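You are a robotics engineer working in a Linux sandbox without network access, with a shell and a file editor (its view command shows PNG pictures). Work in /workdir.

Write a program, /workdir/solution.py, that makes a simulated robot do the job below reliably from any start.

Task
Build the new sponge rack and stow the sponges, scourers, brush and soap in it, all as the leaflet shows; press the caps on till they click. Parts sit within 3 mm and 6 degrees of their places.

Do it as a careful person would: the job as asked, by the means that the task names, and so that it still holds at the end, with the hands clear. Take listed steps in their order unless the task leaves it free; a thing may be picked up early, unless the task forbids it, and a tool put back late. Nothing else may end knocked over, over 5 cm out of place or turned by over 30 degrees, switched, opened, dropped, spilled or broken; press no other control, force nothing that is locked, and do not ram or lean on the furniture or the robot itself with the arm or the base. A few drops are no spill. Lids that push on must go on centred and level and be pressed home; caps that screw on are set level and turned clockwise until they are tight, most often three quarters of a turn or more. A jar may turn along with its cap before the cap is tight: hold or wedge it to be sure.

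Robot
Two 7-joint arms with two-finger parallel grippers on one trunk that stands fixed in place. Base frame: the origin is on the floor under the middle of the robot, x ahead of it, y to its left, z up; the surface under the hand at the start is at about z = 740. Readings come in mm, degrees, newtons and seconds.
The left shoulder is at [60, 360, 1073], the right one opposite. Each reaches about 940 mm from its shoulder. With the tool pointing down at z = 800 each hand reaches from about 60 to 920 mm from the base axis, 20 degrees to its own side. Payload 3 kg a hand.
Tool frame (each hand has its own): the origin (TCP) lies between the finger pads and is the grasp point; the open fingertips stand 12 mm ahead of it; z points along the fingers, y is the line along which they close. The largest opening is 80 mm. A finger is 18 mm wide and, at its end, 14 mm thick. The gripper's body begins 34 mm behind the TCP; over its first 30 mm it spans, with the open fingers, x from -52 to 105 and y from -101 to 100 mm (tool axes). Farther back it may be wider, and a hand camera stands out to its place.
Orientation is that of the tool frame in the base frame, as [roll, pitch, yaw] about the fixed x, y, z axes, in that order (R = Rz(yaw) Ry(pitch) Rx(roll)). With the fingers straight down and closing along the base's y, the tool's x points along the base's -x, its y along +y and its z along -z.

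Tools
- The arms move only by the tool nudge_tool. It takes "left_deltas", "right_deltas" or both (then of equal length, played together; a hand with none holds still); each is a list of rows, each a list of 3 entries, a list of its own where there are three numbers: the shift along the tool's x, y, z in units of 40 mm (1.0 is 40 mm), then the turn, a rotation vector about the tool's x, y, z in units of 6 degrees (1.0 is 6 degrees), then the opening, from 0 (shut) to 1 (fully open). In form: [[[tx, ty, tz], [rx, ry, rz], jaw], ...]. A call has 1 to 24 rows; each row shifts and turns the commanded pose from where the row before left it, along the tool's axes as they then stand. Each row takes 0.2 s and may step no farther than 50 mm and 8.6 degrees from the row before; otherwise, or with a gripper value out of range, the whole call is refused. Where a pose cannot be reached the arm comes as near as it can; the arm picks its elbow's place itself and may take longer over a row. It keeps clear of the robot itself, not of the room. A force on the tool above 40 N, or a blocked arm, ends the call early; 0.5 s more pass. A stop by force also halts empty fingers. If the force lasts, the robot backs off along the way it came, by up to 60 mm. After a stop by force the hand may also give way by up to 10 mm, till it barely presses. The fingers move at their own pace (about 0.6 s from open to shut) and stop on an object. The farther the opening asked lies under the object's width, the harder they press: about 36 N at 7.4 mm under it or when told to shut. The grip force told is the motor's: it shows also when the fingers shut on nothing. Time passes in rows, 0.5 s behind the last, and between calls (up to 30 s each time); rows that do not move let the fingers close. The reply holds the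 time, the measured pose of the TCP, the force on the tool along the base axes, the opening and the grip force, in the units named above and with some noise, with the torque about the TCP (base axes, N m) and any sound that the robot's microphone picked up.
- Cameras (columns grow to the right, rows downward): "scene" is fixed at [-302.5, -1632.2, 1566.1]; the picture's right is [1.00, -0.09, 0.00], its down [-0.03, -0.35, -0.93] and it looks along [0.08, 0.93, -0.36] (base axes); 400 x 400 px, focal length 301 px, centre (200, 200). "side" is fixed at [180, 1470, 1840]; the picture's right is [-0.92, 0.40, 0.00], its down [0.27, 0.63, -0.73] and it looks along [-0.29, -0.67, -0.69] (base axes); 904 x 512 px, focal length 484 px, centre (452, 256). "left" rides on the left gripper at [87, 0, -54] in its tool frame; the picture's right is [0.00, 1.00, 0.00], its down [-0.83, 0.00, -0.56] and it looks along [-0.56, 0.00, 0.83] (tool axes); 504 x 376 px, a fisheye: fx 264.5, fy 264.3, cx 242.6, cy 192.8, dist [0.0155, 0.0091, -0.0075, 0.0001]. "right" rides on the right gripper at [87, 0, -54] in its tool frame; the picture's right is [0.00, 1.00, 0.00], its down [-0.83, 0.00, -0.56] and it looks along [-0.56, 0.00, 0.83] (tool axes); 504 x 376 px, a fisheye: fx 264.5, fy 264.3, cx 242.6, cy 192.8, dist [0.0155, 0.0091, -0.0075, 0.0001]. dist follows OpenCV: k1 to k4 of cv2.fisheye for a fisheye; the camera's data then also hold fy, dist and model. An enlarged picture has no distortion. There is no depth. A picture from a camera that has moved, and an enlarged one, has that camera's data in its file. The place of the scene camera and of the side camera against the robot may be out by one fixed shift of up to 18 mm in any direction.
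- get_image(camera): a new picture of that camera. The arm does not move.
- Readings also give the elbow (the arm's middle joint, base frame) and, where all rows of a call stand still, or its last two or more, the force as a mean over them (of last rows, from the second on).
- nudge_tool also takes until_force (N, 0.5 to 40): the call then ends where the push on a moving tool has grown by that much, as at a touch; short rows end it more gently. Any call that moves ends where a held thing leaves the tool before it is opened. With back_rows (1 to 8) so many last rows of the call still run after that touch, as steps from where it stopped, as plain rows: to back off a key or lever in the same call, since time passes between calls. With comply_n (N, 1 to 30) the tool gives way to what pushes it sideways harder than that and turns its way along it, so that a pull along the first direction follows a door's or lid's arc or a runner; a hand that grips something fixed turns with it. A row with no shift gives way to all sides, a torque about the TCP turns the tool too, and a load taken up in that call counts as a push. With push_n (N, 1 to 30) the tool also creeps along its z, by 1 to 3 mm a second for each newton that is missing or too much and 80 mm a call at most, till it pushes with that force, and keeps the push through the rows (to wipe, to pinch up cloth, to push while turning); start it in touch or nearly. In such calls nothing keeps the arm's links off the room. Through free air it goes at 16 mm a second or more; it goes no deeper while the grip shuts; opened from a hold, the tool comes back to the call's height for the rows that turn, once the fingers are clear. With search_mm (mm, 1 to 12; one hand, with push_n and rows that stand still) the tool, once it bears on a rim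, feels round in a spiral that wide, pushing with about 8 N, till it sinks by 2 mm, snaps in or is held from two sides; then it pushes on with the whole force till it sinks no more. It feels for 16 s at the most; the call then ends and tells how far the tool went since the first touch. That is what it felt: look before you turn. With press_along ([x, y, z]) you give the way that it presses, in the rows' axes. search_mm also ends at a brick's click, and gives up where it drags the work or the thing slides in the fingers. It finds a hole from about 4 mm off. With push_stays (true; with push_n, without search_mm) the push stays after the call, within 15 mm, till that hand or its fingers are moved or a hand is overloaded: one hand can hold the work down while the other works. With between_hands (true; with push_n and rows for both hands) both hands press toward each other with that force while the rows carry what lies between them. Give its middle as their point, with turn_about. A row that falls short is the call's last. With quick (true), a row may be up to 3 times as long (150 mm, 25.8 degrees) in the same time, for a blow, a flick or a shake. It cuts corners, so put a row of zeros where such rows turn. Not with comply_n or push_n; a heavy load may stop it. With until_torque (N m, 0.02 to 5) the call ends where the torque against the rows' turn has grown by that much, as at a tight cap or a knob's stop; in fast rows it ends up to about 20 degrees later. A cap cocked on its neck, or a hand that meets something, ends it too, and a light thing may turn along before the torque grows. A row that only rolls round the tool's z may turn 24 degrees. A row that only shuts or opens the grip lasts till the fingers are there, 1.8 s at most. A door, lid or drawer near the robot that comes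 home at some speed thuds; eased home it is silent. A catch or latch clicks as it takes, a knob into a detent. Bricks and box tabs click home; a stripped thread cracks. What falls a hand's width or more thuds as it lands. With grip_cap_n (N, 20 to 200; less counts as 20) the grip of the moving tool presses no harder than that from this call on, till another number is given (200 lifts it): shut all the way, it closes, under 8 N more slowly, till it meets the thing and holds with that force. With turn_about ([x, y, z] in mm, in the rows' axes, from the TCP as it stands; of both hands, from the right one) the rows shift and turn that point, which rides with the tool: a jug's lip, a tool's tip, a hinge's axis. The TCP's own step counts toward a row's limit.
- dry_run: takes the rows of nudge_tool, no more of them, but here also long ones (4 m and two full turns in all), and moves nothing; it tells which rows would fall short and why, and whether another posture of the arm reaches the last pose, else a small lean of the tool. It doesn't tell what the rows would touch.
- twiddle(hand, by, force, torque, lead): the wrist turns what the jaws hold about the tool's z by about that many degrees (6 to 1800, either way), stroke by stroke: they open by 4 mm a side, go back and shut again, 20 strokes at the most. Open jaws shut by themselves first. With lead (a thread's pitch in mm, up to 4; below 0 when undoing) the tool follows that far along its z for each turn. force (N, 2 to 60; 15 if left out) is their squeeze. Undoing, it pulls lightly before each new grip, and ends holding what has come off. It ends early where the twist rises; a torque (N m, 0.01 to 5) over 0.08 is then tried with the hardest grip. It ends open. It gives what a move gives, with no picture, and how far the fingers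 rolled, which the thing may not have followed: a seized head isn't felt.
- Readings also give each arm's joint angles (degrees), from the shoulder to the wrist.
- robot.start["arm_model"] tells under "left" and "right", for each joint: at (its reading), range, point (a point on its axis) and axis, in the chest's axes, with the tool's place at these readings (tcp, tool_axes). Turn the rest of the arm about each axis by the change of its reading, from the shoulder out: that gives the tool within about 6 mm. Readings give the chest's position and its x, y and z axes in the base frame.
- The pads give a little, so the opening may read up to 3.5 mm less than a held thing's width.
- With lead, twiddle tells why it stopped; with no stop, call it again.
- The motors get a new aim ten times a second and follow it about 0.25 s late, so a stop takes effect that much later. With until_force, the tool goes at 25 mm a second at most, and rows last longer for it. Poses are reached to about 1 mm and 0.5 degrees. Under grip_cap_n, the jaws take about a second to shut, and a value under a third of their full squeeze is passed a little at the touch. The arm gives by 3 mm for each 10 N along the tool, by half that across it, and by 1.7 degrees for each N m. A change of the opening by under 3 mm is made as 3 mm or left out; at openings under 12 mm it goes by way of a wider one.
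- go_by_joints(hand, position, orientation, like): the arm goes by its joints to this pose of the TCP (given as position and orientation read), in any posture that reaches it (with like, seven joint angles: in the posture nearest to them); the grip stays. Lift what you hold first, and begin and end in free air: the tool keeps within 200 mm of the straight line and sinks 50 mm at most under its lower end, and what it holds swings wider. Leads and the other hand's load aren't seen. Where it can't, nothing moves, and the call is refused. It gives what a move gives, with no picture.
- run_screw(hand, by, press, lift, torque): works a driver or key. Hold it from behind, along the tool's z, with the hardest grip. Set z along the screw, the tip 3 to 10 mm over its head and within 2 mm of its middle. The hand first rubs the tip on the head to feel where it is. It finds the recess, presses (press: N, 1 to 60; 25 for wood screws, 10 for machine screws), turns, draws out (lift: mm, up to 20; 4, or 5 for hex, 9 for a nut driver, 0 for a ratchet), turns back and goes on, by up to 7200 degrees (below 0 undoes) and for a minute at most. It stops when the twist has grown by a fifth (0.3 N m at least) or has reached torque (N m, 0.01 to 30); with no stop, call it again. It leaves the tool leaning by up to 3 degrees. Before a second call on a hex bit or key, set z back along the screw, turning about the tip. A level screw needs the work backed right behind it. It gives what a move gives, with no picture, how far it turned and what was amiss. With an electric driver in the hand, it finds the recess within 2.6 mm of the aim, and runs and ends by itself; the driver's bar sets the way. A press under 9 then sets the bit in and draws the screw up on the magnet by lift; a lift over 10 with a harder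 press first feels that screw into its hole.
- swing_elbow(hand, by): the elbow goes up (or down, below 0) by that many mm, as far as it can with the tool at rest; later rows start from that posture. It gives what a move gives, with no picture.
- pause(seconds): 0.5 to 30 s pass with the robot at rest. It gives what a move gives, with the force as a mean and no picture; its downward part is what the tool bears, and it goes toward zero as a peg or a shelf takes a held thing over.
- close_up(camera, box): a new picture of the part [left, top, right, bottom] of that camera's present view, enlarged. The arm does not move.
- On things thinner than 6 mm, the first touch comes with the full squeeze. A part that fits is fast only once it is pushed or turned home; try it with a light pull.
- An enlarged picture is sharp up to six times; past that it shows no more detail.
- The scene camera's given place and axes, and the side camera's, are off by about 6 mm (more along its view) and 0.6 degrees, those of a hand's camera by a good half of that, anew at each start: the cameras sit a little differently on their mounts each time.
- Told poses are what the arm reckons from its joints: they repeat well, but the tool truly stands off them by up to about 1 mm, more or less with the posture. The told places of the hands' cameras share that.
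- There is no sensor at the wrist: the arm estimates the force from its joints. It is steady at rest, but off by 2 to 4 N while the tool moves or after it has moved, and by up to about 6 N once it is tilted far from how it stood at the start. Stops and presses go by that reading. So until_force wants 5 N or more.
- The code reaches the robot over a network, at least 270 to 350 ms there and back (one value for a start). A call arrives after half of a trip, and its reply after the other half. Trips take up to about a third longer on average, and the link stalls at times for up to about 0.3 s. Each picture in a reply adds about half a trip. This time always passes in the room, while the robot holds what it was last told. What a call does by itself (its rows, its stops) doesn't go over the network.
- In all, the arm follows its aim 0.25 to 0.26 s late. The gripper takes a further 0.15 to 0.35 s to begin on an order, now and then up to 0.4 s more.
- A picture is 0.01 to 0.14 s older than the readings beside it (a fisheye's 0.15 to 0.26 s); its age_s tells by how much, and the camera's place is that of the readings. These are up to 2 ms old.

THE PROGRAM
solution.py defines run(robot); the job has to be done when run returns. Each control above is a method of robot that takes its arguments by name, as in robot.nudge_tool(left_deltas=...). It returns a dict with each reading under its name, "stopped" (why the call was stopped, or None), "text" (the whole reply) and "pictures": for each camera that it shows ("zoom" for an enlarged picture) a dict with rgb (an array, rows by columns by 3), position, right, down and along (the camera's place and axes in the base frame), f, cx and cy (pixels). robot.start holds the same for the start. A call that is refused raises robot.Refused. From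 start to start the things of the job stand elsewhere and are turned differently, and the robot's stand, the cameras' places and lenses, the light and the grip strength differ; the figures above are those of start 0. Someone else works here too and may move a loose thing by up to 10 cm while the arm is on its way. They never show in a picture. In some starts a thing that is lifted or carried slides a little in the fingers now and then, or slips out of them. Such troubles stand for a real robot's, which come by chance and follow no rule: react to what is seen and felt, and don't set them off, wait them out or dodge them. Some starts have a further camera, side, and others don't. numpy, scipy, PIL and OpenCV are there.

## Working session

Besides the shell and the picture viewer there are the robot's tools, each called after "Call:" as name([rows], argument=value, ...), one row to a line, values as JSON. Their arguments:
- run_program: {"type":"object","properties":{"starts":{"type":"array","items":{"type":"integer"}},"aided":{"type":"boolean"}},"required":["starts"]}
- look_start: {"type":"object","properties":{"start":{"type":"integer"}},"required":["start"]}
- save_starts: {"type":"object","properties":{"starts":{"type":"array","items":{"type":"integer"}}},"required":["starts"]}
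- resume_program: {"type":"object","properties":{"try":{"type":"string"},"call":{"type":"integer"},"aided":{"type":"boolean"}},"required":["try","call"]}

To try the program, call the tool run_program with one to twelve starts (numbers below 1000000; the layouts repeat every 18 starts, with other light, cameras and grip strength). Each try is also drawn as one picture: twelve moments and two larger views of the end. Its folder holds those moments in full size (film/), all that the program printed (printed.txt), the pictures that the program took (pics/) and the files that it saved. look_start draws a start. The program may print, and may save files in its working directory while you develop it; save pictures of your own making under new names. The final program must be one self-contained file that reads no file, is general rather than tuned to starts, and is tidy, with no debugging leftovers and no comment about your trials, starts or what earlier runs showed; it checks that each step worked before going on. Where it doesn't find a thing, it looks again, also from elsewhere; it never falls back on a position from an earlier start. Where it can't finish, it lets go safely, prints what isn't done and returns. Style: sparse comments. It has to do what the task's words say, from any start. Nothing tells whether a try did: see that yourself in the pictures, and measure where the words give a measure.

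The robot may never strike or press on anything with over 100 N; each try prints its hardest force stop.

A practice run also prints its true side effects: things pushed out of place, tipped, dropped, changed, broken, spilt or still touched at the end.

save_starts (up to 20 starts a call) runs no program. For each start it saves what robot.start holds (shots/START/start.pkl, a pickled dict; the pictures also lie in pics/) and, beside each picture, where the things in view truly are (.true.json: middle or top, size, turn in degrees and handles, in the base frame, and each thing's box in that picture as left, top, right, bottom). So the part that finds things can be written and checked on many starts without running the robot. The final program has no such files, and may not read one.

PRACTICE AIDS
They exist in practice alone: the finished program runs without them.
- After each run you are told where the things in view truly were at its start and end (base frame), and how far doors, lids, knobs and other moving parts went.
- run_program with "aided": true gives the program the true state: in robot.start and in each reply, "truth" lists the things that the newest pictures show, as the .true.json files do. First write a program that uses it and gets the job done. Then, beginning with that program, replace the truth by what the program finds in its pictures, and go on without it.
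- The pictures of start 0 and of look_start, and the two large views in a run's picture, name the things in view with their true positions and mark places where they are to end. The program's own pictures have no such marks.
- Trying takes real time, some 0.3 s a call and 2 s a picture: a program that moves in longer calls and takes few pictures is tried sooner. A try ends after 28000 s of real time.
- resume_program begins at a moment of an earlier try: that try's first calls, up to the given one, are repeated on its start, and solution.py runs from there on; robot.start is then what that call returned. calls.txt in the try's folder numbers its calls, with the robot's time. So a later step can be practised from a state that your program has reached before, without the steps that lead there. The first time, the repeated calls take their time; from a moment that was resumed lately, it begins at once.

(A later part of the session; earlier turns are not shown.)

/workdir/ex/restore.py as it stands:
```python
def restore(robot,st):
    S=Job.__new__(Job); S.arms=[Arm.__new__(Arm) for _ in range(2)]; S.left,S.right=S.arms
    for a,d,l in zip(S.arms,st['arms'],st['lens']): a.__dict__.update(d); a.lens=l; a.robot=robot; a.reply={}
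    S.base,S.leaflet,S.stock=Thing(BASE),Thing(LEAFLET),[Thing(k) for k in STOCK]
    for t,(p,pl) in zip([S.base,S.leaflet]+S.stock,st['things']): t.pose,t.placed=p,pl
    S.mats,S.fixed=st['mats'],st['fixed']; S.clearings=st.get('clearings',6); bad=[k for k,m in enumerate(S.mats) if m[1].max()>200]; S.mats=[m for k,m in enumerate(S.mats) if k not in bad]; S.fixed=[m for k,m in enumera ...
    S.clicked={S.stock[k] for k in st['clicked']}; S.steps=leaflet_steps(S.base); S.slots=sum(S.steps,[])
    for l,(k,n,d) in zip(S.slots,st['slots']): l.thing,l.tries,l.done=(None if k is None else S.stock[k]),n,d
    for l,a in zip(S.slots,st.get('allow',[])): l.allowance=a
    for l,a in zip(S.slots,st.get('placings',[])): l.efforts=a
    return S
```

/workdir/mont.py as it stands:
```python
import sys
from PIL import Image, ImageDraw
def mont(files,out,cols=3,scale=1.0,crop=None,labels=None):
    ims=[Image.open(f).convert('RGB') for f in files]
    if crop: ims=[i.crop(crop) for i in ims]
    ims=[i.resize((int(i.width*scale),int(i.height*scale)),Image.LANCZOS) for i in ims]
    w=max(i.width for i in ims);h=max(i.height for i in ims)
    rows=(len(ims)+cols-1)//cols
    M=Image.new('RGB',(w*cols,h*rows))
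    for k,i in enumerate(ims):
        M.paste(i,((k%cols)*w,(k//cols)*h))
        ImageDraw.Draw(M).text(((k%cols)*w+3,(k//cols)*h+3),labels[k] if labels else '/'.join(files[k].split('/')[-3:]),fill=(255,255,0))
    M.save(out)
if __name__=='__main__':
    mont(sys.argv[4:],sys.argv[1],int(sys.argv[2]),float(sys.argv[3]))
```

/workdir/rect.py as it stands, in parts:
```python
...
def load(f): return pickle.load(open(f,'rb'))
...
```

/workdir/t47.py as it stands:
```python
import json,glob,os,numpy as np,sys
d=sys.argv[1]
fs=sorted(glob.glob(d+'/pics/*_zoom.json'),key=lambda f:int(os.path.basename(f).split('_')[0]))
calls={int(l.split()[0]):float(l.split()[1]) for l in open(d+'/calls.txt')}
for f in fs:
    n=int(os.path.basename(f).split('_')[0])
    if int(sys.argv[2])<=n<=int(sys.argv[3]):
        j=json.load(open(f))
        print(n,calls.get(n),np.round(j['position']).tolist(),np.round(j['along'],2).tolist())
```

```bash
cd /workdir; python t47.py runs/031_start111 1100 1420 | awk '{printf "%s | ", $0; if (NR%2==0) print ""}' | sed 's/\.0,/,/g; s/\.0]/]/g' | head -90
```

```text
1105 2571.2 [588, 31, 892] [0.32, -0.06, -0.94] | 1107 2572.1 [556, 299, 1006] [0.07, -0.31, -0.95] | 
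1116 2579.6 [533, 302, 1048] [0.28, -0.49, -0.83] | 1119 2583.4 [640, 194, 1049] [-0.48, 0.28, -0.83] | 
1121 2584.4 [342, -110, 1208] [-0.18, 0, -0.98] | 1124 2589.1 [464, 74, 1134] [0.38, 0.66, -0.65] | 
1129 2597.0 [680, 450, 1133] [-0.38, -0.66, -0.65] | 1132 2602.4 [375, -30, 938] [-0.38, -0.66, -0.65] | 
1134 2605.8 [410, -157, 938] [-0.66, 0.38, -0.65] | 1139 2611.5 [218, -105, 860] [0.81, -0.04, -0.59] | 
1142 2612.9 [216, -106, 813] [0.82, -0.04, -0.56] | 1149 2619.5 [310, -112, 1209] [0.17, 0, -0.98] | 
1150 2620.0 [310, -112, 1209] [0.17, 0, -0.98] | 1151 2623.5 [310, -112, 1209] [0.17, 0, -0.98] | 
1152 2623.8 [310, -112, 1209] [0.17, 0, -0.98] | 1153 2624.4 [310, -112, 1209] [0.17, 0, -0.98] | 
1155 2625.7 [125, -111, 1162] [0.56, -0, -0.83] | 1156 2626.2 [125, -112, 1162] [0.56, -0, -0.83] | 
1157 2629.0 [125, -111, 1162] [0.56, -0, -0.83] | 1158 2629.4 [125, -111, 1162] [0.56, -0, -0.83] | 
1159 2630.0 [125, -111, 1162] [0.56, -0, -0.83] | 1166 2637.0 [474, -329, 1208] [0.17, -0, -0.98] | 
1167 2637.5 [474, -329, 1208] [0.17, -0, -0.98] | 1168 2638.0 [474, -329, 1208] [0.17, -0, -0.98] | 
1169 2647.3 [474, -329, 1208] [0.17, -0, -0.98] | 1170 2647.7 [474, -329, 1208] [0.17, -0, -0.98] | 
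1173 2656.6 [472, -150, 1208] [0.18, 0.01, -0.98] | 1174 2657.0 [472, -150, 1208] [0.18, 0.01, -0.98] | 
1175 2661.4 [472, -150, 1208] [0.18, 0.01, -0.98] | 1176 2661.7 [472, -150, 1208] [0.18, 0.01, -0.98] | 
1177 2668.4 [472, -150, 1208] [0.18, 0.01, -0.98] | 1179 2673.2 [472, 30, 1209] [0.18, 0.01, -0.98] | 
1180 2673.6 [472, 30, 1209] [0.18, 0.01, -0.98] | 1181 2677.4 [472, 30, 1209] [0.18, 0.01, -0.98] | 
1182 2677.8 [472, 30, 1209] [0.18, 0.01, -0.98] | 1183 2682.3 [472, 30, 1209] [0.18, 0.01, -0.98] | 
1185 2686.7 [457, -10, 1162] [0.56, 0, -0.83] | 1186 2687.1 [457, -10, 1162] [0.56, 0, -0.83] | 
1187 2691.5 [457, -10, 1162] [0.56, 0, -0.83] | 1188 2691.9 [457, -10, 1162] [0.56, 0, -0.83] | 
1189 2709.4 [457, -10, 1162] [0.56, 0, -0.83] | 1191 2714.3 [458, -229, 1161] [0.56, 0, -0.83] | 
1192 2714.7 [458, -229, 1161] [0.56, 0, -0.83] | 1193 2717.8 [458, -229, 1161] [0.56, 0, -0.83] | 
1194 2718.2 [458, -229, 1161] [0.56, 0, -0.83] | 1195 2723.6 [458, -229, 1161] [0.56, 0, -0.83] | 
1201 2739.5 [472, 690, 1208] [0.18, 0, -0.98] | 1202 2745.7 [472, 690, 1208] [0.18, 0, -0.98] | 
1203 2750.1 [472, 690, 1208] [0.18, 0, -0.98] | 1204 2750.5 [472, 690, 1208] [0.18, 0, -0.98] | 
1205 2766.2 [472, 690, 1208] [0.18, 0, -0.98] | 1207 2771.0 [473, 510, 1208] [0.18, 0, -0.98] | 
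1208 2771.4 [473, 510, 1208] [0.18, 0, -0.98] | 1209 2775.3 [473, 510, 1208] [0.18, 0, -0.98] | 
1210 2775.8 [473, 510, 1208] [0.18, 0, -0.98] | 1211 2780.2 [473, 510, 1208] [0.18, 0, -0.98] | 
1213 2787.3 [473, 330, 1208] [0.17, 0, -0.98] | 1214 2788.9 [473, 330, 1208] [0.17, 0, -0.98] | 
1215 2790.0 [473, 330, 1208] [0.17, 0, -0.98] | 1216 2790.3 [473, 330, 1208] [0.17, 0, -0.98] | 
1217 2795.0 [473, 330, 1208] [0.17, 0, -0.98] | 1219 2800.3 [473, 150, 1209] [0.18, 0, -0.98] | 
1220 2804.2 [473, 150, 1209] [0.18, 0, -0.98] | 1221 2804.7 [473, 150, 1209] [0.18, 0, -0.98] | 
1222 2805.2 [473, 150, 1209] [0.18, 0, -0.98] | 1223 2805.7 [473, 150, 1209] [0.18, 0, -0.98] | 
1225 2806.8 [458, 190, 1162] [0.56, -0, -0.83] | 1226 2810.2 [459, 190, 1162] [0.56, -0, -0.83] | 
1227 2810.6 [459, 190, 1162] [0.56, -0, -0.83] | 1228 2811.2 [459, 190, 1162] [0.56, -0, -0.83] | 
1229 2811.7 [458, 190, 1162] [0.56, -0, -0.83] | 1231 2812.8 [457, 410, 1162] [0.56, -0, -0.83] | 
1232 2816.1 [457, 410, 1162] [0.56, -0, -0.83] | 1233 2816.5 [457, 410, 1162] [0.56, -0, -0.83] | 
1234 2817.1 [457, 410, 1162] [0.56, -0, -0.83] | 1235 2817.6 [457, 410, 1162] [0.56, -0, -0.83] | 
1237 2818.7 [295, 876, 946] [0.56, -0, -0.83] | 1239 2824.3 [380, 783, 942] [-0, 0.76, -0.65] | 
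1241 2825.2 [617, 769, 940] [-0, 0.76, -0.65] | 1243 2826.3 [523, 862, 942] [0.76, 0, -0.66] | 
1245 2829.8 [515, 871, 936] [0.76, 0, -0.66] | 1247 2830.7 [608, 964, 936] [0, -0.76, -0.66] | 
1249 2831.7 [380, 976, 932] [0, -0.76, -0.66] | 1251 2838.4 [287, 883, 933] [0.76, 0, -0.65] | 
1253 2846.3 [536, 865, 936] [0.76, 0, -0.65] | 1256 2847.8 [629, 959, 937] [0.01, -0.75, -0.66] | 
1258 2848.9 [714, 314, 980] [-0.56, -0, -0.83] | 1260 2852.2 [664, 401, 980] [-0.28, -0.49, -0.83] | 
1262 2853.3 [664, 377, 980] [-0.28, -0.49, -0.83] | 1264 2854.3 [710, 234, 974] [-0.66, 0.38, -0.65] | 
1269 2859.8 [460, 744, 1068] [-0.38, 0.66, -0.65] | 1272 2864.1 [496, 872, 1068] [-0.66, -0.38, -0.65] | 
1274 2865.2 [679, 906, 963] [-0.66, -0.38, -0.65] | 1276 2866.3 [553, 939, 964] [0.37, -0.66, -0.65] | 
1278 2870.7 [336, 965, 934] [0.37, -0.66, -0.65] | 1280 2871.8 [301, 838, 934] [0.65, 0.38, -0.66] | 
1284 2877.0 [465, 239, 1060] [0.66, 0.38, -0.65] | 1286 2878.1 [499, 366, 1060] [0.38, -0.65, -0.66] | 
1289 2888.4 [419, -309, 1391] [0.08, -0.15, -0.98] | 1290 2888.9 [419, -309, 1391] [0.08, -0.15, -0.98] | 
1291 2893.3 [419, -309, 1391] [0.08, -0.15, -0.98] | 1292 2893.6 [419, -309, 1391] [0.08, -0.15, -0.98] | 
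1293 2897.5 [419, -309, 1391] [0.08, -0.15, -0.98] | 1295 2902.3 [418, -129, 1391] [0.08, -0.15, -0.98] | 
1296 2902.7 [418, -129, 1391] [0.08, -0.15, -0.98] | 1297 2910.3 [418, -129, 1391] [0.08, -0.15, -0.98] | 
1298 2910.7 [418, -129, 1391] [0.08, -0.15, -0.98] | 1299 2917.0 [418, -129, 1391] [0.08, -0.15, -0.98] | 
1301 2921.8 [418, 51, 1392] [0.09, -0.15, -0.98] | 1302 2925.6 [418, 51, 1392] [0.09, -0.15, -0.98] | 
1303 2926.0 [418, 51, 1392] [0.09, -0.15, -0.98] | 1304 2930.3 [418, 51, 1391] [0.08, -0.15, -0.98] | 
1305 2930.6 [418, 51, 1391] [0.08, -0.15, -0.98] | 1308 2937.4 [620, 165, 1162] [0.28, -0.49, -0.83] | 
1309 2937.7 [620, 165, 1162] [0.28, -0.49, -0.83] | 1310 2952.6 [620, 165, 1162] [0.28, -0.49, -0.83] | 
1311 2953.0 [620, 165, 1162] [0.28, -0.49, -0.83] | 1312 2957.4 [620, 165, 1162] [0.28, -0.49, -0.83] | 
1314 2961.3 [540, 84, 1164] [0.38, -0.66, -0.65] | 1315 2961.7 [540, 84, 1164] [0.38, -0.66, -0.65] | 
1316 2966.1 [540, 84, 1164] [0.38, -0.66, -0.65] | 1317 2966.5 [540, 84, 1164] [0.38, -0.66, -0.65] | 
1318 2984.8 [540, 84, 1164] [0.38, -0.66, -0.65] | 1323 2993.8 [420, 708, 1299] [0.09, -0.16, -0.98] | 
1324 2998.2 [420, 708, 1299] [0.09, -0.16, -0.98] | 1325 2998.6 [420, 708, 1300] [0.09, -0.16, -0.98] | 
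1326 3002.5 [420, 708, 1299] [0.09, -0.16, -0.98] | 1327 3002.9 [420, 708, 1299] [0.09, -0.16, -0.98] | 
1329 3007.7 [362, 627, 1282] [0.19, -0.33, -0.92] | 1330 3012.8 [362, 627, 1282] [0.19, -0.33, -0.92] | 
1331 3017.5 [362, 627, 1282] [0.19, -0.33, -0.92] | 1332 3017.8 [362, 627, 1282] [0.19, -0.33, -0.92] | 
1333 3018.4 [362, 627, 1282] [0.19, -0.33, -0.92] | 1335 3019.5 [362, 447, 1282] [0.19, -0.33, -0.92] | 
1336 3020.1 [362, 447, 1282] [0.19, -0.33, -0.92] | 1337 3023.3 [362, 447, 1282] [0.19, -0.33, -0.92] | 
1338 3023.7 [362, 447, 1282] [0.19, -0.33, -0.92] | 1339 3024.2 [362, 447, 1282] [0.19, -0.33, -0.92] | 
1341 3025.3 [362, 267, 1282] [0.19, -0.33, -0.93] | 1342 3025.8 [362, 267, 1283] [0.19, -0.33, -0.93] | 
1343 3029.3 [362, 267, 1283] [0.19, -0.33, -0.93] | 1344 3029.7 [362, 267, 1282] [0.19, -0.33, -0.93] | 
1345 3030.2 [362, 267, 1282] [0.19, -0.33, -0.93] | 1347 3031.2 [619, 365, 1161] [0.28, -0.48, -0.83] | 
1348 3031.8 [619, 365, 1161] [0.28, -0.48, -0.83] | 1349 3035.4 [619, 365, 1161] [0.28, -0.48, -0.83] | 
1350 3035.8 [619, 365, 1161] [0.28, -0.48, -0.83] | 1351 3036.4 [619, 365, 1161] [0.28, -0.48, -0.83] | 
1353 3037.4 [618, 585, 1161] [0.28, -0.48, -0.83] | 1354 3038.0 [618, 585, 1161] [0.28, -0.48, -0.83] | 
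1355 3041.7 [618, 585, 1161] [0.28, -0.48, -0.83] | 1356 3042.0 [618, 585, 1161] [0.28, -0.48, -0.83] | 
1357 3042.6 [618, 585, 1161] [0.28, -0.48, -0.83] | 1359 3043.6 [328, 945, 946] [0.28, -0.48, -0.83] | 
1361 3049.0 [290, 826, 941] [0.66, 0.38, -0.65] | 1363 3052.9 [538, 819, 942] [0.66, 0.38, -0.65] | 
1365 3054.0 [665, 786, 942] [-0.38, 0.65, -0.66] | 1367 3055.1 [655, 791, 936] [-0.38, 0.65, -0.66] | 
1370 3059.7 [689, 919, 936] [-0.66, -0.38, -0.65] | 1372 3060.7 [418, 971, 937] [-0.38, -0.65, -0.65] | 
1374 3064.6 [291, 937, 936] [0.66, -0.38, -0.65] | 1376 3065.4 [275, 930, 934] [0.66, -0.38, -0.65] | 
1378 3066.5 [310, 802, 934] [0.38, 0.65, -0.65] | 1380 3070.5 [559, 774, 969] [0.38, 0.65, -0.65] | 
1382 3071.4 [525, 901, 969] [0.65, -0.38, -0.65] | 1384 3072.4 [291, 921, 941] [0.65, -0.38, -0.65] | 
1386 3076.2 [325, 794, 942] [0.38, 0.65, -0.65] | 1388 3077.1 [562, 791, 936] [0.38, 0.65, -0.65] | 
1391 3078.8 [528, 918, 936] [0.66, -0.38, -0.65] | 1393 3082.0 [290, 937, 937] [0.66, -0.38, -0.65] | 
1395 3083.1 [417, 972, 937] [-0.37, -0.66, -0.65] | 1397 3084.2 [677, 952, 940] [-0.28, -0.49, -0.83] | 
1399 3098.8 [554, 925, 936] [0.66, -0.38, -0.65] | 1402 3103.9 [539, -348, 1300] [0.09, 0.16, -0.98] | 
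1403 3111.2 [539, -348, 1300] [0.09, 0.16, -0.98] | 1404 3111.6 [539, -348, 1300] [0.09, 0.16, -0.98] | 
1405 3116.0 [539, -348, 1300] [0.09, 0.16, -0.98] | 1406 3116.3 [539, -348, 1300] [0.09, 0.16, -0.98] | 
1408 3118.8 [539, -168, 1300] [0.09, 0.16, -0.98] | 1409 3123.3 [539, -168, 1300] [0.09, 0.16, -0.98] | 
```

```bash
cd /workdir; P=runs/031_start111/pics; sed -n 1139,1150p runs/031_start111/calls.txt; python - <<'E'
from mont import mont
from PIL import Image
P='runs/031_start111/pics/'
fs=[P+f'{n}_zoom.png' for n in (1121,1132,1134,1139,1142,1149)]
import glob
print(sorted(glob.glob(P+'114*')))
for i,f in enumerate(fs):
    im=Image.open(f); im.thumbnail((440,440)); im.save(f'v/tmp{i}.png')
mont([f'v/tmp{i}.png' for i in range(6)],'v/m111.png',3,1.0,labels=[f.split('/')[-1] for f in fs])
E
```

```text
1139 2611.5 s nudge_tool
1140 2611.8 s close_up
1141 2612.4 s close_up
1142 2612.9 s close_up
1143 2613.4 s close_up
1144 2614.0 s close_up
1145 2617.5 s nudge_tool
1146 2617.9 s close_up
1147 2618.4 s close_up
1148 2619.0 s close_up
1149 2619.5 s close_up
1150 2620.0 s close_up
['runs/031_start111/pics/1142_zoom.json', 'runs/031_start111/pics/1142_zoom.png', 'runs/031_start111/pics/1149_zoom.json', 'runs/031_start111/pics/1149_zoom.png']
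```

View /workdir/v/m111.png

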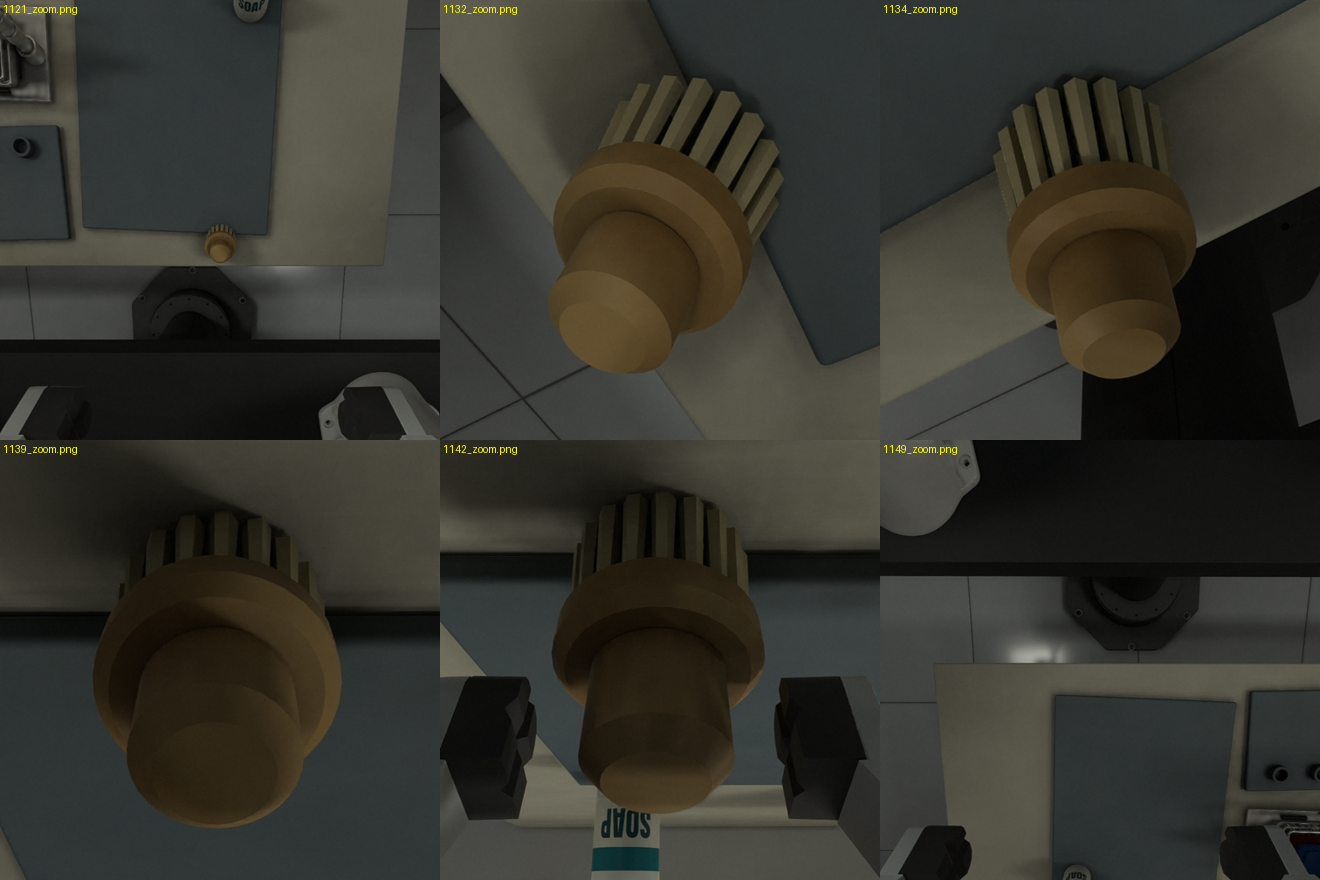

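```bash
cd /workdir; ls shots | tr '\n' ' '; ls shots/3 shots/3/pics; python - <<'E'
import json,glob
for s in range(18):
    seen={}
    for f in glob.glob(f'shots/{s}/pics/*.true.json'):
        j=json.load(open(f))
        j=j if isinstance(j,list) else j.get('things',j)
        for t in j:
            p=t.get('middle') or t.get('top')
            if p and p[0]<400 and p[2]>735 and p[0]>250: seen[(t['name'],tuple(round(x) for x in p))]=1
    print(s,sorted(seen,key=lambda k:k[1][0]))
E
```

```text
0 1 10 11 12 13 14 15 16 17 2 3 4 5 6 7 8 9 shots/3:
pics
start.pkl

shots/3/pics:
000_left.json
000_left.png
000_left.true.json
000_right.json
000_right.png
000_right.true.json
000_scene.json
000_scene.png
000_scene.true.json
000_side.json
000_side.png
000_side.true.json
0 []
1 []
2 []
3 []
4 []
5 []
6 []
7 []
8 []
9 []
10 []
11 []
12 []
13 []
14 []
15 []
16 []
17 []
```

```bash
cd /workdir; cat src/e_scene.py
```

```text
# ---------------------------------------------------------------- what lies where

GRAZE = 1.5     # the fingers may come that much nearer to the table and the mats than to other things


@dataclass(eq=False)
class Thing:
    kind: Kind
    pose: np.ndarray = None
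    placed: bool = False
    attempts: list = field(default_factory=list)    # the ways in which a hand has reached for it

    @property
    def centre(self):
        return apply(self.pose, self.kind.middle)

    def holds(self, point):
        local = apply(inverse(self.pose), point)
        return (local > self.kind.low - [0, 0, 12]).all() and (local < self.kind.high).all()

    def outline(self, margin=0.0):
        kind = self.kind
        return apply(self.pose, kind.hull + margin * unit(kind.hull - kind.middle))


class Scene:
    """Knows where the things are, and moves the hands' cameras to find out."""

    def __init__(self, robot):
        self.left, self.right = self.arms = Arm(robot, 'left'), Arm(robot, 'right')
        self.base, self.leaflet = Thing(BASE), Thing(LEAFLET)
        self.stock = [Thing(kind) for kind in STOCK]
        self.mats, self.fixed = [], []
        self.active = self.left

    def known(self, *but):
        return [t for t in (self.base, self.leaflet, *self.stock) if t.pose is not None and t not in but]

    def loose(self):
        return [t for t in self.stock if t.pose is not None and not t.placed]

    def space(self, *but, floor=TABLE - GRAZE):
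        return Space([apply(t.pose, t.kind.cloud) for t in self.known(*but)] + self.fixed, floor)

    def travel(self, arm, goal, space=None, load=None):
        """An empty hand stays above all loose things, wherever they may be by now."""
        space = space or self.space(floor=TALLEST)
        route = space.route(arm, arm.aim, arm.joints, goal, arm.width, load)
        if not route and not load:
            self.rearrange(arm, goal)
            route = space.route(arm, arm.aim, arm.joints, goal, arm.width)
        if not route:
            raise Trouble(f'no clear way for the {arm.side} arm')
        arm.go(*route[0])

    def rearrange(self, arm, goal):
        """Takes the empty hand high above everything, and by its joints to above the goal."""
        route = self.space(floor=TALLEST).route(arm, arm.aim, None, arm.aloft(arm.aim), arm.width)
        if route and arm.follow(route[0]) and arm.pose[2, 3] > HIGH - 20:
            high = arm.aloft(goal)
            arm.rejoin(high if arm.posture(high) is not None else tool_down(high[:3, 3]))

    def unwind(self, arm):
        """The elbow wanders as the arm works, and is brought back when it has gone far."""
        usual = arm.posture(arm.aim)
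        if usual is not None and abs(usual - arm.joints).max() > 50:
            self.rearrange(arm, arm.aim)

    def park(self, arm):
        goal = tool_down((340, arm.sign * 600, HIGH), arm.sign * 40)
        if gap(arm.aim, goal)[0] > 10:
            self.unwind(arm)
            self.travel(arm, goal)

    def other(self, arm):
        return self.left if arm is self.right else self.right

    def use(self, arm):
        """One arm works at a time, the other waits at its side."""
        self.park(self.other(arm))
        self.active = arm
        self.unwind(arm)

    def viewpoint(self, arm, points, before=(), but=(), distance=None, steepness=62, facing=None, opposite=False):
        """Takes the camera to where it sees the points well, from another side than the views before."""
        self.use(arm)
        space, others = self.space(floor=TALLEST), self.space(*but).points
        centre = (points.min(0) + points.max(0)) / 2
        size = norm(points - centre).max()
        distance = distance or 150 + 1.25 * size
        probes = points[np.linspace(0, len(points) - 1, 24).astype(int)]
        others = others[(norm(others - centre) < distance) & (others[:, 2] > max(points[:, 2].min(), MAT) + 2)]
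        options = []
        for yaw, lean, above, further in itertools.product(range(-180, 180, 30), (0, -12, -24, 15), (8, 20), (1, 1.2, 1.4, 1.7)):
            tool = tool_down((0, 0, 0), yaw, lean)
            sight = (tool @ CAMERA @ turn(X, above))[:3, 2]
            tool[:3, 3] = centre - sight * distance * further - (tool @ CAMERA)[:3, 3]
            local = apply(inverse(tool @ CAMERA), probes)
            down = np.degrees(np.arctan2(local[:, 1], local[:, 2]))
            far, twisted = gap(arm.aim, tool)
            cost = far / 25 + twisted / 8 + abs(90 - angle(sight, -Z) - steepness) + 50 * (further - 1)
            cost += 100 * np.mean((down < -37) | (down > 17)) + (0 if facing is None else abs(wrap(yaw - facing)))
            cost += sum(2.5 * max(0, 38 - angle(sight, centre - view.eye)) for view in before) + 10 * arm.crowding(tool)
            cost += sum(1.5 * angle(sight + unit(centre - view.eye), -Z) for view in before if opposite)
            options.append((cost + 150 * covered(probes, apply(tool, CAMERA[:3, 3]), others), tool))
        for _, tool in sorted(options, key=lambda option: option[0]):
            if space.room(tool, arm.width) > 14 and arm.posture(tool) is not None:
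                route = space.route(arm, arm.aim, arm.joints, tool, arm.width)
                if route:
                    arm.go(*route[0])
                    return
        raise Trouble(f'the {arm.side} camera finds no place to look from')

    def nearest(self, point):
        """The arm that is handier for the point, the working one if it will do."""
        return min(self.arms, key=lambda arm: norm(point - arm.shoulder) - 150 * (arm is self.active))

    def overview(self, x, y, steepness=90, facing=None, arm=None, sharp=True):
        square = box((-200, 0, 200), (-200, 0, 200), (0,)) + [x, y, MAT]
        arm = arm or self.nearest(square.mean(0))
        self.viewpoint(arm, square, (), self.known(), 460, steepness, facing)
        return arm.look(square, 50, sharp=sharp)

    def survey(self, aside=0):
        """Wide views of the whole worktop, from above and aslant."""
        views = []
        for arm, ys in (self.right, (-330, -150, 30)), (self.left, (690, 510, 330, 150)):
            for y in ys:
                views.append(self.overview(490 + aside, y, 90, aside, arm))
            for y in ys[-1] + arm.sign * np.array([40, 260]):
                views.append(self.overview(660 - aside, y, 58, aside, arm))
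        return views

    def calibrate(self, arm, sights, spread, reach):
        """Finds how the camera sits on the hand. The first six numbers move it about the pads."""
        start, pads = arm.mount.copy(), shift(*inverse(CAMERA)[:3, 3])

        def change(v):
            return about(pads, varied(np.eye(4), v[:6]))

        def as_seen(view, pose):
            return lambda v: about(view.told, inverse(change(v))) @ pose(v)

        v, share = adjust([(shape, view, as_seen(view, pose), slack) for shape, view, pose, slack in sights],
                          spread, reach, 0.4, 10)
        arm.mount[:] = change(v) @ start
        return v, share

    def calibrate_near(self, arm):
        """By the hand's own pads; against another background if they do not stand out."""
        found = []
        for x, y in (520, 400), (420, 250), (600, 150):
            self.viewpoint(arm, box((-50, 50), (-50, 50), (0,)) + [x, arm.sign * y, MAT], distance=460, steepness=90, facing=0)
            sights, arm.mount[:] = [], np.eye(4)
            for opening in 24, OPEN:
                arm.grip(opening)
                shape = pads_shape(arm.width)
                view = arm.look(apply(arm.pose, shape.points), 18, hide_fingers=False)
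                sights.append((shape, view, lambda v, tool=view.told @ inverse(CAMERA): tool, 0.08))
            for guess in box((0, -6, 6), (0, -7, 7), (0, -9, 9)):
                arm.mount[:] = shift(*guess)
                share = self.calibrate(arm, sights, [4, 4, 6, 0.3, 0.3, 0.3], 6.0)[1]
                found.append((share - 0.002 * norm(guess), arm.mount.copy()))
            share, arm.mount[:] = max(found, key=lambda option: option[0])
            if share > 0.55:
                return

    def calibrate_far(self, arm):
        base, views = self.base.pose, []
        for x, half, distance in (0, 150, None), (0, 150, None), (-105, 45, 200), (105, 45, 200):
            points = apply(base, box((x - half, x + half), (-55, 55), (7, 27)))
            self.viewpoint(arm, points, views, [self.base], distance)
            views.append(arm.look(points, 15))
        sights = [(BASE.shape, view, lambda v: varied(base, v[6:]), 0.7) for view in views]
        v, _ = self.calibrate(arm, sights, [0, 0, 0, 0.6, 0.6, 0.2, 6, 6, 1, 0, 0, 1.5], 6.0)
        self.base.pose = varied(base, v[6:])

    def take_stock(self):
        for thing in self.known():
            thing.pose = None
        for arm in self.arms:
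            self.calibrate_near(arm)
        views = self.survey()
        for thing in self.base, self.leaflet:
            region = WORKTOP if thing is self.base else self.base.centre[:2] + [[60, -150], [260, 150]]
            lies = [flat(0, 0, TABLE, yaw) for yaw in range(-123, -56, 3)]
            found = self.candidates(thing, views, region, lies)
            if not found:
                views += self.survey(-60)
                found = self.candidates(thing, views, region, lies)
            if not found:
                raise Trouble(f'the {thing.kind.name} is not to be found')
            thing.pose = found[0]
        for arm in self.right, self.left:
            self.calibrate_far(arm)
        for thing in self.stock:
            self.find(thing, views)
        for thing in self.stock:
            if thing.pose is None:
                self.search(thing)
        self.sort_baskets()
        self.map_ground(views)

    def sort_baskets(self):
        """Of the two baskets, the brush basket is the one with three dividers."""
        lower, upper = (next(t for t in self.stock if t.kind is kind) for kind in (SPONGE_BASKET, BRUSH_BASKET))
        dividers = BRUSH_BASKET.shape.only(slice(-4, None))
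        views = {t: self.locate(t) for t in (lower, upper)}
        shares = [fit(dividers, t.pose, views[t], t.pose, [0.3] * 3 + [0.1] * 3, 1.5, 0.5, 0.3)[1] for t in views]
        if shares[0] > shares[1]:
            lower.pose, upper.pose = upper.pose, lower.pose

    def map_ground(self, views):
        """Finds the mats, which are bluer than the table, and the collars that the posts stand in."""
        cells = grid(WORKTOP, MAT)
        total, count = np.zeros((2, *cells.shape[:2]))
        for arm in self.arms:
            plans = []
            for view in (v.without(t.outline(3) for t in self.known()) for v in views if v.mount is arm.mount):
                pixels = view.project(cells)
                r, _, b = np.float32(sample(cv2.blur(view.rgb, (3, 3)), pixels)).transpose(2, 0, 1)
                warmth = contrast(r, b)
                plans.append(np.where(view.shows(pixels) & (abs(warmth) < 0.25), warmth, np.nan))
            between_both = np.nanpercentile(plans, (12, 70)).mean()
            total += np.nansum(np.array(plans) < between_both, 0)
            count += np.isfinite(plans).sum(0)
        patches, _ = ndimage.label(ndimage.binary_opening(total > 0.5 * count, iterations=2))
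        standing = np.array([t.centre[:2] for t in self.stock if t.outline()[:, 2].min() > MAT - 3])
        floor = np.union1d(patches[[2, -3]], patches[:, [2, -3]])
        for k in np.setdiff1d(np.flatnonzero(np.bincount(patches.ravel())[1:] > 1500) + 1, floor):
            middle, sides, yaw = cv2.minAreaRect(np.float32(cells[patches == k][:, :2]))
            pose, half = flat(*middle, MAT, yaw), np.array(sides) / 2
            if (abs(apply(inverse(pose), np.pad(standing, ((0, 0), (0, 1))))[:, :2]) < half).all(1).any():
                self.mats.append((pose, half))
                self.fixed.append(apply(pose, box(*(np.linspace(-h, h, int(h / 2.5)) for h in half + 4), (-GRAZE,))))
        for thing in self.stock:
            if thing.kind in POSTS and tilt(thing.pose) < 20:
                self.fixed.append(apply(thing.pose, ring(12.5, 12, 24)))

    def candidates(self, thing, views, region, lies, bare=()):
        """Poses that the views speak for, best first. Other things are left out of the views, but for the bare ones."""
        kind = thing.kind
        hidden = self.known(thing, *bare)
        views = [view.without(t.outline(4) for t in hidden) for view in views]
        loose = [8, 8, 1, 0, 0, 3] if kind in (BASE, LEAFLET) else [8, 8, 5] + [kind.turn_for(12)] * 3
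        found = []
        for guess, score in scan(kind.sketch, lies, views, region, 7):
            near = [view.cropped(apply(guess, kind.hull), 30) for view in views]
            pose, share = fit(kind.shape, guess, near, shift(*apply(guess, kind.middle)), loose, 9, max(kind.rough, 0.9), 1.0)
            found.append((share * np.sqrt(score), share, pose))
        poses, taken = [], [t.centre for t in self.known(thing, self.base)]
        for _, share, pose in sorted(found, key=lambda option: -option[0]):
            centre = apply(pose, kind.middle)
            apart = all(norm(centre - other) > 10 for other in taken) and not any(t.holds(centre) for t in hidden)
            if apart and share > 0.45 * kind.good:
                poses.append(pose)
                taken.append(centre)
        return poses

    def find(self, thing, views, region=WORKTOP, anywhere=False):
        """Tries the likeliest places in the views from close by. Gives the close views of the one that holds."""
        kind = thing.kind
        bare = [t for t in self.known(thing) if anywhere and (t is self.base or t.kind in TRAYS and (t.placed or kind not in TRAYS))]
        levels = [TABLE + 7] + [t.pose[2, 3] + 3 for t in bare if t.placed and t.kind.airy]
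        fallen = [True] if anywhere and kind in POSTS else [False, True] if kind.rolls or (anywhere and kind.falls) else [False]
        for ways in [fallen] if kind in (CAP, SOAP) else [[way] for way in fallen]:
            lies = [lie for level in levels for way in ways for lie in kind.lies(level, way)]
            for pose in self.candidates(thing, views, region, lies, bare)[:3]:
                thing.pose = pose
                with suppress(Trouble):
                    close = self.measure(thing)
                    if close and not any(t.holds(thing.centre) for t in self.known(thing, *bare)):
                        return close
        thing.pose = None

    def search(self, thing):
        """Looks for a thing round where it last was, then all over the worktop, then from elsewhere."""
        last = None if thing.pose is None else thing.centre
        thing.pose, thing.placed = None, False
        for aside in None, 0, -60, 60:
            if aside is not None:
                views, region = self.survey(aside), WORKTOP
            elif last is not None:
                views, region = [self.overview(*last[:2], steepness) for steepness in (90, 60)], last[:2] + [[-170], [170]]
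            else:
                continue
            close = self.find(thing, views, region) or self.find(thing, views, region, anywhere=True)
            if close:
                return close
        raise Impasse(f'the {thing.kind.name} is not to be found')

    def glance(self, *places):
        """Makes sure that the loose things round these places have not been moved."""
        doubtful = []
        near = [t for t in self.loose() if min(norm((t.centre - place)[:2]) for place in places) < 200 + t.kind.size]
        while near:
            centres = np.array([t.centre for t in near if norm(t.centre - near[0].centre) < 340])
            view = self.overview(*(centres.min(0) + centres.max(0))[:2] / 2, sharp=False)
            for thing in [t for t in near if t is near[0] or view.shows(view.project(t.outline())).all()]:
                near.remove(thing)
                kind, seen = thing.kind, self.unblocked(thing, [view.cropped(thing.outline(), 20)])
                if fit(kind.shape, thing.pose, seen, shift(*thing.centre), [2, 2, 1, 0, 0, 1], 4, 1.5, 1.0)[1] < 0.6 * kind.good:
                    doubtful.append(thing)
        for thing in doubtful:
            self.locate(thing)

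    def unblocked(self, thing, views):
        """The views without what solid things in front of this one cover."""
        solid = [t for t in self.known(thing, self.base, self.leaflet) if not t.kind.airy and norm(t.centre - thing.centre) < 250]
        return [view.without(t.outline(1) for t in solid if t.centre[2] > thing.centre[2] + 2
                             or norm(t.centre - view.eye) < norm(thing.centre - view.eye) - thing.kind.size) for view in views]

    def refine(self, thing, views, reach=7.0, doubt=False):
        """The thing's pose as the views show it, and how well it fits."""
        kind, views = thing.kind, self.unblocked(thing, views)
        shape = kind.shape.only(slice(-1)) if thing.placed and kind in POSTS else kind.shape    # a basket may hide the shoulder

        def best(guesses, near, leaning):
            turning = 15 * doubt if kind.ball else kind.turn_for(near)
            spread = [near] * 3 + [turning * leaning] * 2 + [turning]
            return max((fit(shape, guess, views, shift(*apply(guess, kind.middle)), spread, near, kind.rough)
                        for guess in guesses), key=lambda found: found[1])

        def hops(pose):
            return [pose] + [pose @ shift(*way) for way in ring(1.8, 0, 4)[:4] if kind in TRAYS]

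        def levelled(pose):
            change = turn(unit(np.cross(Z, pose[:3, 2])), -wrap(tilt(pose), 180 if kind.ball else 90))
            return about(shift(*apply(pose, kind.middle)), change) @ pose

        def propped(pose):
            ends = apply(pose, [0 * Z, kind.high * Z])
            for view, *rises in itertools.product(views, (0, 10, 22), (0, 10, 22)):
                foot, top = (view.on_plane(view.project(end), end[2] + rise) for end, rise in zip(ends, rises))
                yield shift(*(foot + top) / 2) @ swing(Z, top - foot) @ shift(*-kind.middle)

        near = min(4 * kind.rough, reach)
        doubts = [about(shift(*thing.centre), change) @ thing.pose for change in kind.doubts(thing.pose) if doubt]
        pose, share = best([thing.pose] + doubts, reach, True)
        if doubt and kind in POSTS and tilt(pose) > 8 and 0.3 < share < 0.65:
            pose, _ = best(propped(pose), reach, True)
        pose, share = best([thing.pose] + hops(pose), near, True)
        askew = 4 if kind.ball else gap(pose, levelled(pose))[1] / (5 if kind is CAP else np.degrees(kind.rough / kind.size))
        if askew < 16 and (doubt or not kind.ball):
            level = best([levelled(thing.pose)] + hops(levelled(pose)), near, False)
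            if level[1] > (0.7 if askew < 2 else 0.9 if askew < 8 else 1) * share:
                return level
        return pose, share

    def inspect(self, thing, arm=None):
        """Two close views of the thing, from different sides; from opposite ones, the camera's errors cancel."""
        arm = arm or self.nearest(thing.centre)
        points, views, opposite = thing.outline(), [], thing.placed and thing.kind not in POSTS
        for _ in range(2):
            try:
                self.viewpoint(arm, points, views, [thing], opposite=opposite)
            except Trouble:
                arm = self.other(arm)
                self.viewpoint(arm, points, views, [thing], opposite=opposite)
            views.append(arm.look(points, 12))
        return views

    def measure(self, thing, arm=None):
        """Fixes the thing's pose from close by. Gives the views, or None if it is not there."""
        for _ in range(3):
            views, before = self.inspect(thing, arm), thing.centre
            pose, share = self.refine(thing, views, doubt=not thing.placed)
            if share < thing.kind.good * (0.8 if thing.placed else 1):
                return None
            marks = [prominence(thing.kind.shape, pose, view) for view in views if thing.kind in POSTS and not thing.placed]
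            if marks and (min(marks) < 0.19 or tilt(pose) > 8 and np.mean(marks) < 0.33):
                return None
            thing.pose = pose
            if norm(thing.centre - before) < 12:
                return views

    def locate(self, thing, arm=None):
        return (thing.pose is not None and self.measure(thing, arm)) or self.search(thing)


def covered(probes, eye, cloud):
    """The share of the probes that the cloud hides from the eye."""
    rays, reach = unit(probes - eye), norm(probes - eye)
    along = (cloud - eye) @ rays.T
    aside = ((cloud - eye) ** 2).sum(1)[:, None] - along ** 2
    return np.mean(np.minimum(((aside < 9) & (along < reach - 6)).sum(0), 3)) / 3
```

```bash
cd /workdir; head -c 700 shots/3/pics/000_side.true.json; echo; cat sim.py | head -150
```

```text
{"time_s": 0.0, "things": [{"name": "rack base", "centre": [573.0, 261.0, 753.0], "size": [300.0, 110.0, 27.0], "yaw": -92.0, "tilt": 0, "foot_top_z": [740.0, 767.0], "box": [415, 398, 505, 433]}, {"name": "drip pan", "centre": [378.0, 254.0, 758.0], "size": [220.0, 84.0, 16.0], "yaw": -89.0, "tilt": 0, "foot_top_z": [750.0, 766.0], "box": [425, 346, 485, 372]}, {"name": "sponge basket", "centre": [531.0, 512.0, 765.0], "size": [287.0, 95.0, 30.0], "yaw": -8.0, "tilt": 0, "foot_top_z": [750.0, 780.0], "box": [516, 375, 547, 444]}, {"name": "brush basket", "centre": [530.0, 676.0, 765.0], "size": [287.0, 95.0, 30.0], "yaw": 169.0, "tilt": 0, "foot_top_z": [750.0, 780.0], "box": [561, 355, 595
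"""Kinematic dry run of the job from a saved first state: python sim.py RUN [seed]"""
exec(open('dev.py').read()); exec(open('ex/restore.py').read())
import re,types
def first_state(run): return load(min(glob.glob(f'runs/{run}/state*.pkl'),key=lambda f:int(re.findall(r'state(\d+)',f)[0])))
VERBOSE=[0]; RNG=[np.random.default_rng(0)]; JOB=[None]; N=dict(look=0,call=0,unw=0)
def send(s,poses,**o):
    s.reply={'stopped':None}
    N['call']+=(len(poses)+23)//24
    for p in poses:
        j=s.reach(p,s.joints)
        if j is None: j=s.reach(p,s.joints,30)
        if j is None: print('   (ik fails)',show(p))
        else: s.joints=j
        s.aim=p; s.pose=p.copy()
    return True
Arm.send=send
def grip(s,opening,force=200):
    if s.squeeze>5 and opening<s.width: return
    s.jaw=opening; s.width=opening; s.squeeze=0; w=getattr(s,'want',None)
    if w and opening<w: s.width=w-.3; s.squeeze=30
    s.want=None
    for a in JOB[0].arms: a.want=None
Arm.grip=grip
def rejoin(s,g): s.joints=s.posture(g); s.aim=g; s.pose=g.copy(); N['unw']+=1
Arm.rejoin=rejoin
def look(s,*a,**k): N['look']+=1; return types.SimpleNamespace(eye=(s.pose@CAMERA)[:3,3])
Arm.look=look
def refine(s,thing,views,*a,**k):
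    if not hasattr(thing,'true'): thing.true=thing.pose
    return shift(*RNG[0].normal(0,[.4,.4,.6]))@thing.true@turn(Z,RNG[0].normal(0,.15)),1
Scene.refine=refine
def fit(shape,pose,*a,**k):
    for arm in JOB[0].arms: arm.want=getattr(JOB[0],'width',None)
    return pose,1
Job.check_grip=lambda s,*a:None
prominence=lambda *a:1
def glance(s,*p):
    near=[t for t in s.loose() if min(norm((t.centre-q)[:2]) for q in p)<200+t.kind.size]
    if near: s.overview(*near[0].centre[:2],sharp=False)
Scene.glance=glance
_pick=Job.pick
def pick(s,thing,way,views):
    s.width=way.width; _pick(s,thing,way,views); T=thing.pose@way.grip; P=way.goal@way.grip
    line='%s %s %s slant %.0f->%.0f open +%d room %.1f/%.1f'%(thing.kind.name,way.arm.side,'' if way.final else 'DETOUR',angle(T[:3,2],-Z),angle(P[:3,2],-Z),way.opening-way.width,s.space(thing).room(T,way.opening),s.space(thing).room(P,way.parting))+' part +%d grip %s'%(way.parting-way.width,way.grip[:3,3].round().tolist())
    if VERBOSE[0] or not way.final: print('  ',line)
Job.pick=pick
_rel=Job.release
def release(s,arm,*a):
    if s.hold:
        g=s.hold.way.goal; k=s.hold.thing.kind
        if tilt(g)>100: g=flat(*apply(g,k.middle)[:2],MAT,heading(g[:3,2])+90)@k.tipped(90)
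        s.hold.thing.true=s.hold.thing.pose=g
    _rel(s,arm,*a)
Job.release=release
_feel=Arm.feel
def feel(s,goal,force=7,stride=3):
    if force>=18: s.heard+='snap'
    return _feel(s,goal,force,stride)
Arm.feel=feel
def simulate(run,seed=0,edit=None):
    RNG[0]=np.random.default_rng(seed); S=JOB[0]=restore(None,first_state(run)); t=time.time(); N.update(look=0,call=0,unw=0)
    if edit: edit(S)
    try: S.work(); S.doubt(); S.work(); S.leave(); print(run,'ok',N,'%.0fs'%(time.time()-t)); return True
    except Trouble as e: print(run,'FAILED',e,[l.kind.name for l in S.slots if not l.done]); return False
if __name__=='__main__':
    VERBOSE[0]='-v' in sys.argv
    for pat in sys.argv[1:]:
        for r in sorted(glob.glob('runs/'+pat)):
            if glob.glob(r+'/state*'): simulate(r[5:])
```

```bash
cd /workdir; python - <<'E'
import json,glob
for s in range(18):
    seen={}
    for f in glob.glob(f'shots/{s}/pics/*.true.json'):
        for t in json.load(open(f))['things']:
            p=t.get('centre')
            if p and p[0]<420 and p[2]>735 and p[0]>250 and 'pan' not in t['name'] and 'basket' not in t['name']: seen[(t['name'].split()[-1] if 'post' not in t['name'] else t['name'],tuple(round(x) for x in p[:2]))]=1
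    print(s,' '.join(f'{n}{p}' for n,p in sorted(seen,key=lambda k:k[1][0])))
E
grep -n "WORKTOP\|TALLEST\b" src/a_geom.py src/b_vision.py; ls runs/*/state0*.pkl 2>/dev/null | sed 's/\/state.*//' | uniq | tr '\n' ' '
```

```text
0 brush(326, -251)
1 brush(276, -269) sponge(400, -150) short post(405, 143) short post(405, 53) tall post(405, -7) tall post(406, 203) sponge(410, -316)
2 brush(323, -266) sponge(347, -153)
3 brush(325, -110)
4 brush(368, -197)
5 
6 brush(270, -306) tall post(399, 214) sponge(400, -150) sponge(400, -270) short post(402, 154) short post(406, 64) tall post(408, 4)
7 brush(358, -218)
8 sponge(400, -50) short post(406, 245) tall post(406, 305) short post(406, 155) tall post(406, 95) sponge(413, -261) brush(419, -139)
9 brush(327, -144) sponge(400, -50) sponge(400, -170) short post(404, 169) tall post(404, 109) short post(405, 259) tall post(405, 319)
10 brush(300, -211) sponge(400, 0) sponge(400, -120) short post(406, 295) tall post(406, 355) short post(406, 205) tall post(406, 145)
11 brush(417, -266)
12 brush(277, -30) sponge(315, -116) sponge(400, -70) short post(406, 345) tall post(406, 405) short post(406, 255) tall post(406, 195)
13 brush(376, -202)
14 brush(329, -196) sponge(389, -299)
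15 sponge(414, -135)
16 brush(277, -275) sponge(359, -180) sponge(400, -270) short post(406, 145) tall post(406, 205) short post(406, 55) tall post(406, -5)
17 brush(312, -272) short post(389, 146) tall post(389, 206) short post(389, 56) tall post(389, -4) sponge(402, -144) sponge(404, -264)
src/a_geom.py:15:TALLEST = MAT + 105     # no loose thing stands higher
src/b_vision.py:319:WORKTOP = np.array([[220.0, -560.0], [900.0, 900.0]])
```

Call:
save_starts(starts=[111,21,39,57,75,93,100,101,102,103,104,105,106,107,108,109,110,112,113,114])

```text
shots/111: start.pkl, pics/000_scene.true.json, pics/000_right.true.json, pics/000_left.true.json, pics/000_side.true.json
shots/21: start.pkl, pics/000_scene.true.json, pics/000_right.true.json, pics/000_left.true.json, pics/000_side.true.json
shots/39: start.pkl, pics/000_scene.true.json, pics/000_right.true.json, pics/000_left.true.json, pics/000_side.true.json
shots/57: start.pkl, pics/000_scene.true.json, pics/000_right.true.json, pics/000_left.true.json, pics/000_side.true.json
shots/75: start.pkl, pics/000_scene.true.json, pics/000_right.true.json, pics/000_left.true.json, pics/000_side.true.json
shots/93: start.pkl, pics/000_scene.true.json, pics/000_right.true.json, pics/000_left.true.json, pics/000_side.true.json
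shots/100: start.pkl, pics/000_scene.true.json, pics/000_right.true.json, pics/000_left.true.json, pics/000_side.true.json
shots/101: start.pkl, pics/000_scene.true.json, pics/000_right.true.json, pics/000_left.true.json, pics/000_side.true.json
shots/102: start.pkl, pics/000_scene.true.json, pics/000_right.true.json, pics/000_left.true.json, pics/000_side.true.json
shots/103: start.pkl, pics/000_scene.true.json, pics/000_right.true.json, pics/000_left.true.json, pics/000_side.true.json
shots/104: start.pkl, pics/000_scene.true.json, pics/000_right.true.json, pics/000_left.true.json, pics/000_side.true.json
shots/105: start.pkl, pics/000_scene.true.json, pics/000_right.true.json, pics/000_left.true.json, pics/000_side.true.json
shots/106: start.pkl, pics/000_scene.true.json, pics/000_right.true.json, pics/000_left.true.json, pics/000_side.true.json
shots/107: start.pkl, pics/000_scene.true.json, pics/000_right.true.json, pics/000_left.true.json, pics/000_side.true.json
shots/108: start.pkl, pics/000_scene.true.json, pics/000_right.true.json, pics/000_left.true.json, pics/000_side.true.json
shots/109: start.pkl, pics/000_scene.true.json, pics/000_right.true.json, pics/000_left.true.json, pics/000_side.true.json
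shots/110: start.pkl, pics/000_scene.true.json, pics/000_right.true.json, pics/000_left.true.json, pics/000_side.true.json
shots/112: start.pkl, pics/000_scene.true.json, pics/000_right.true.json, pics/000_left.true.json, pics/000_side.true.json
shots/113: start.pkl, pics/000_scene.true.json, pics/000_right.true.json, pics/000_left.true.json, pics/000_side.true.json
shots/114: start.pkl, pics/000_scene.true.json, pics/000_right.true.json, pics/000_left.true.json, pics/000_side.true.json
```

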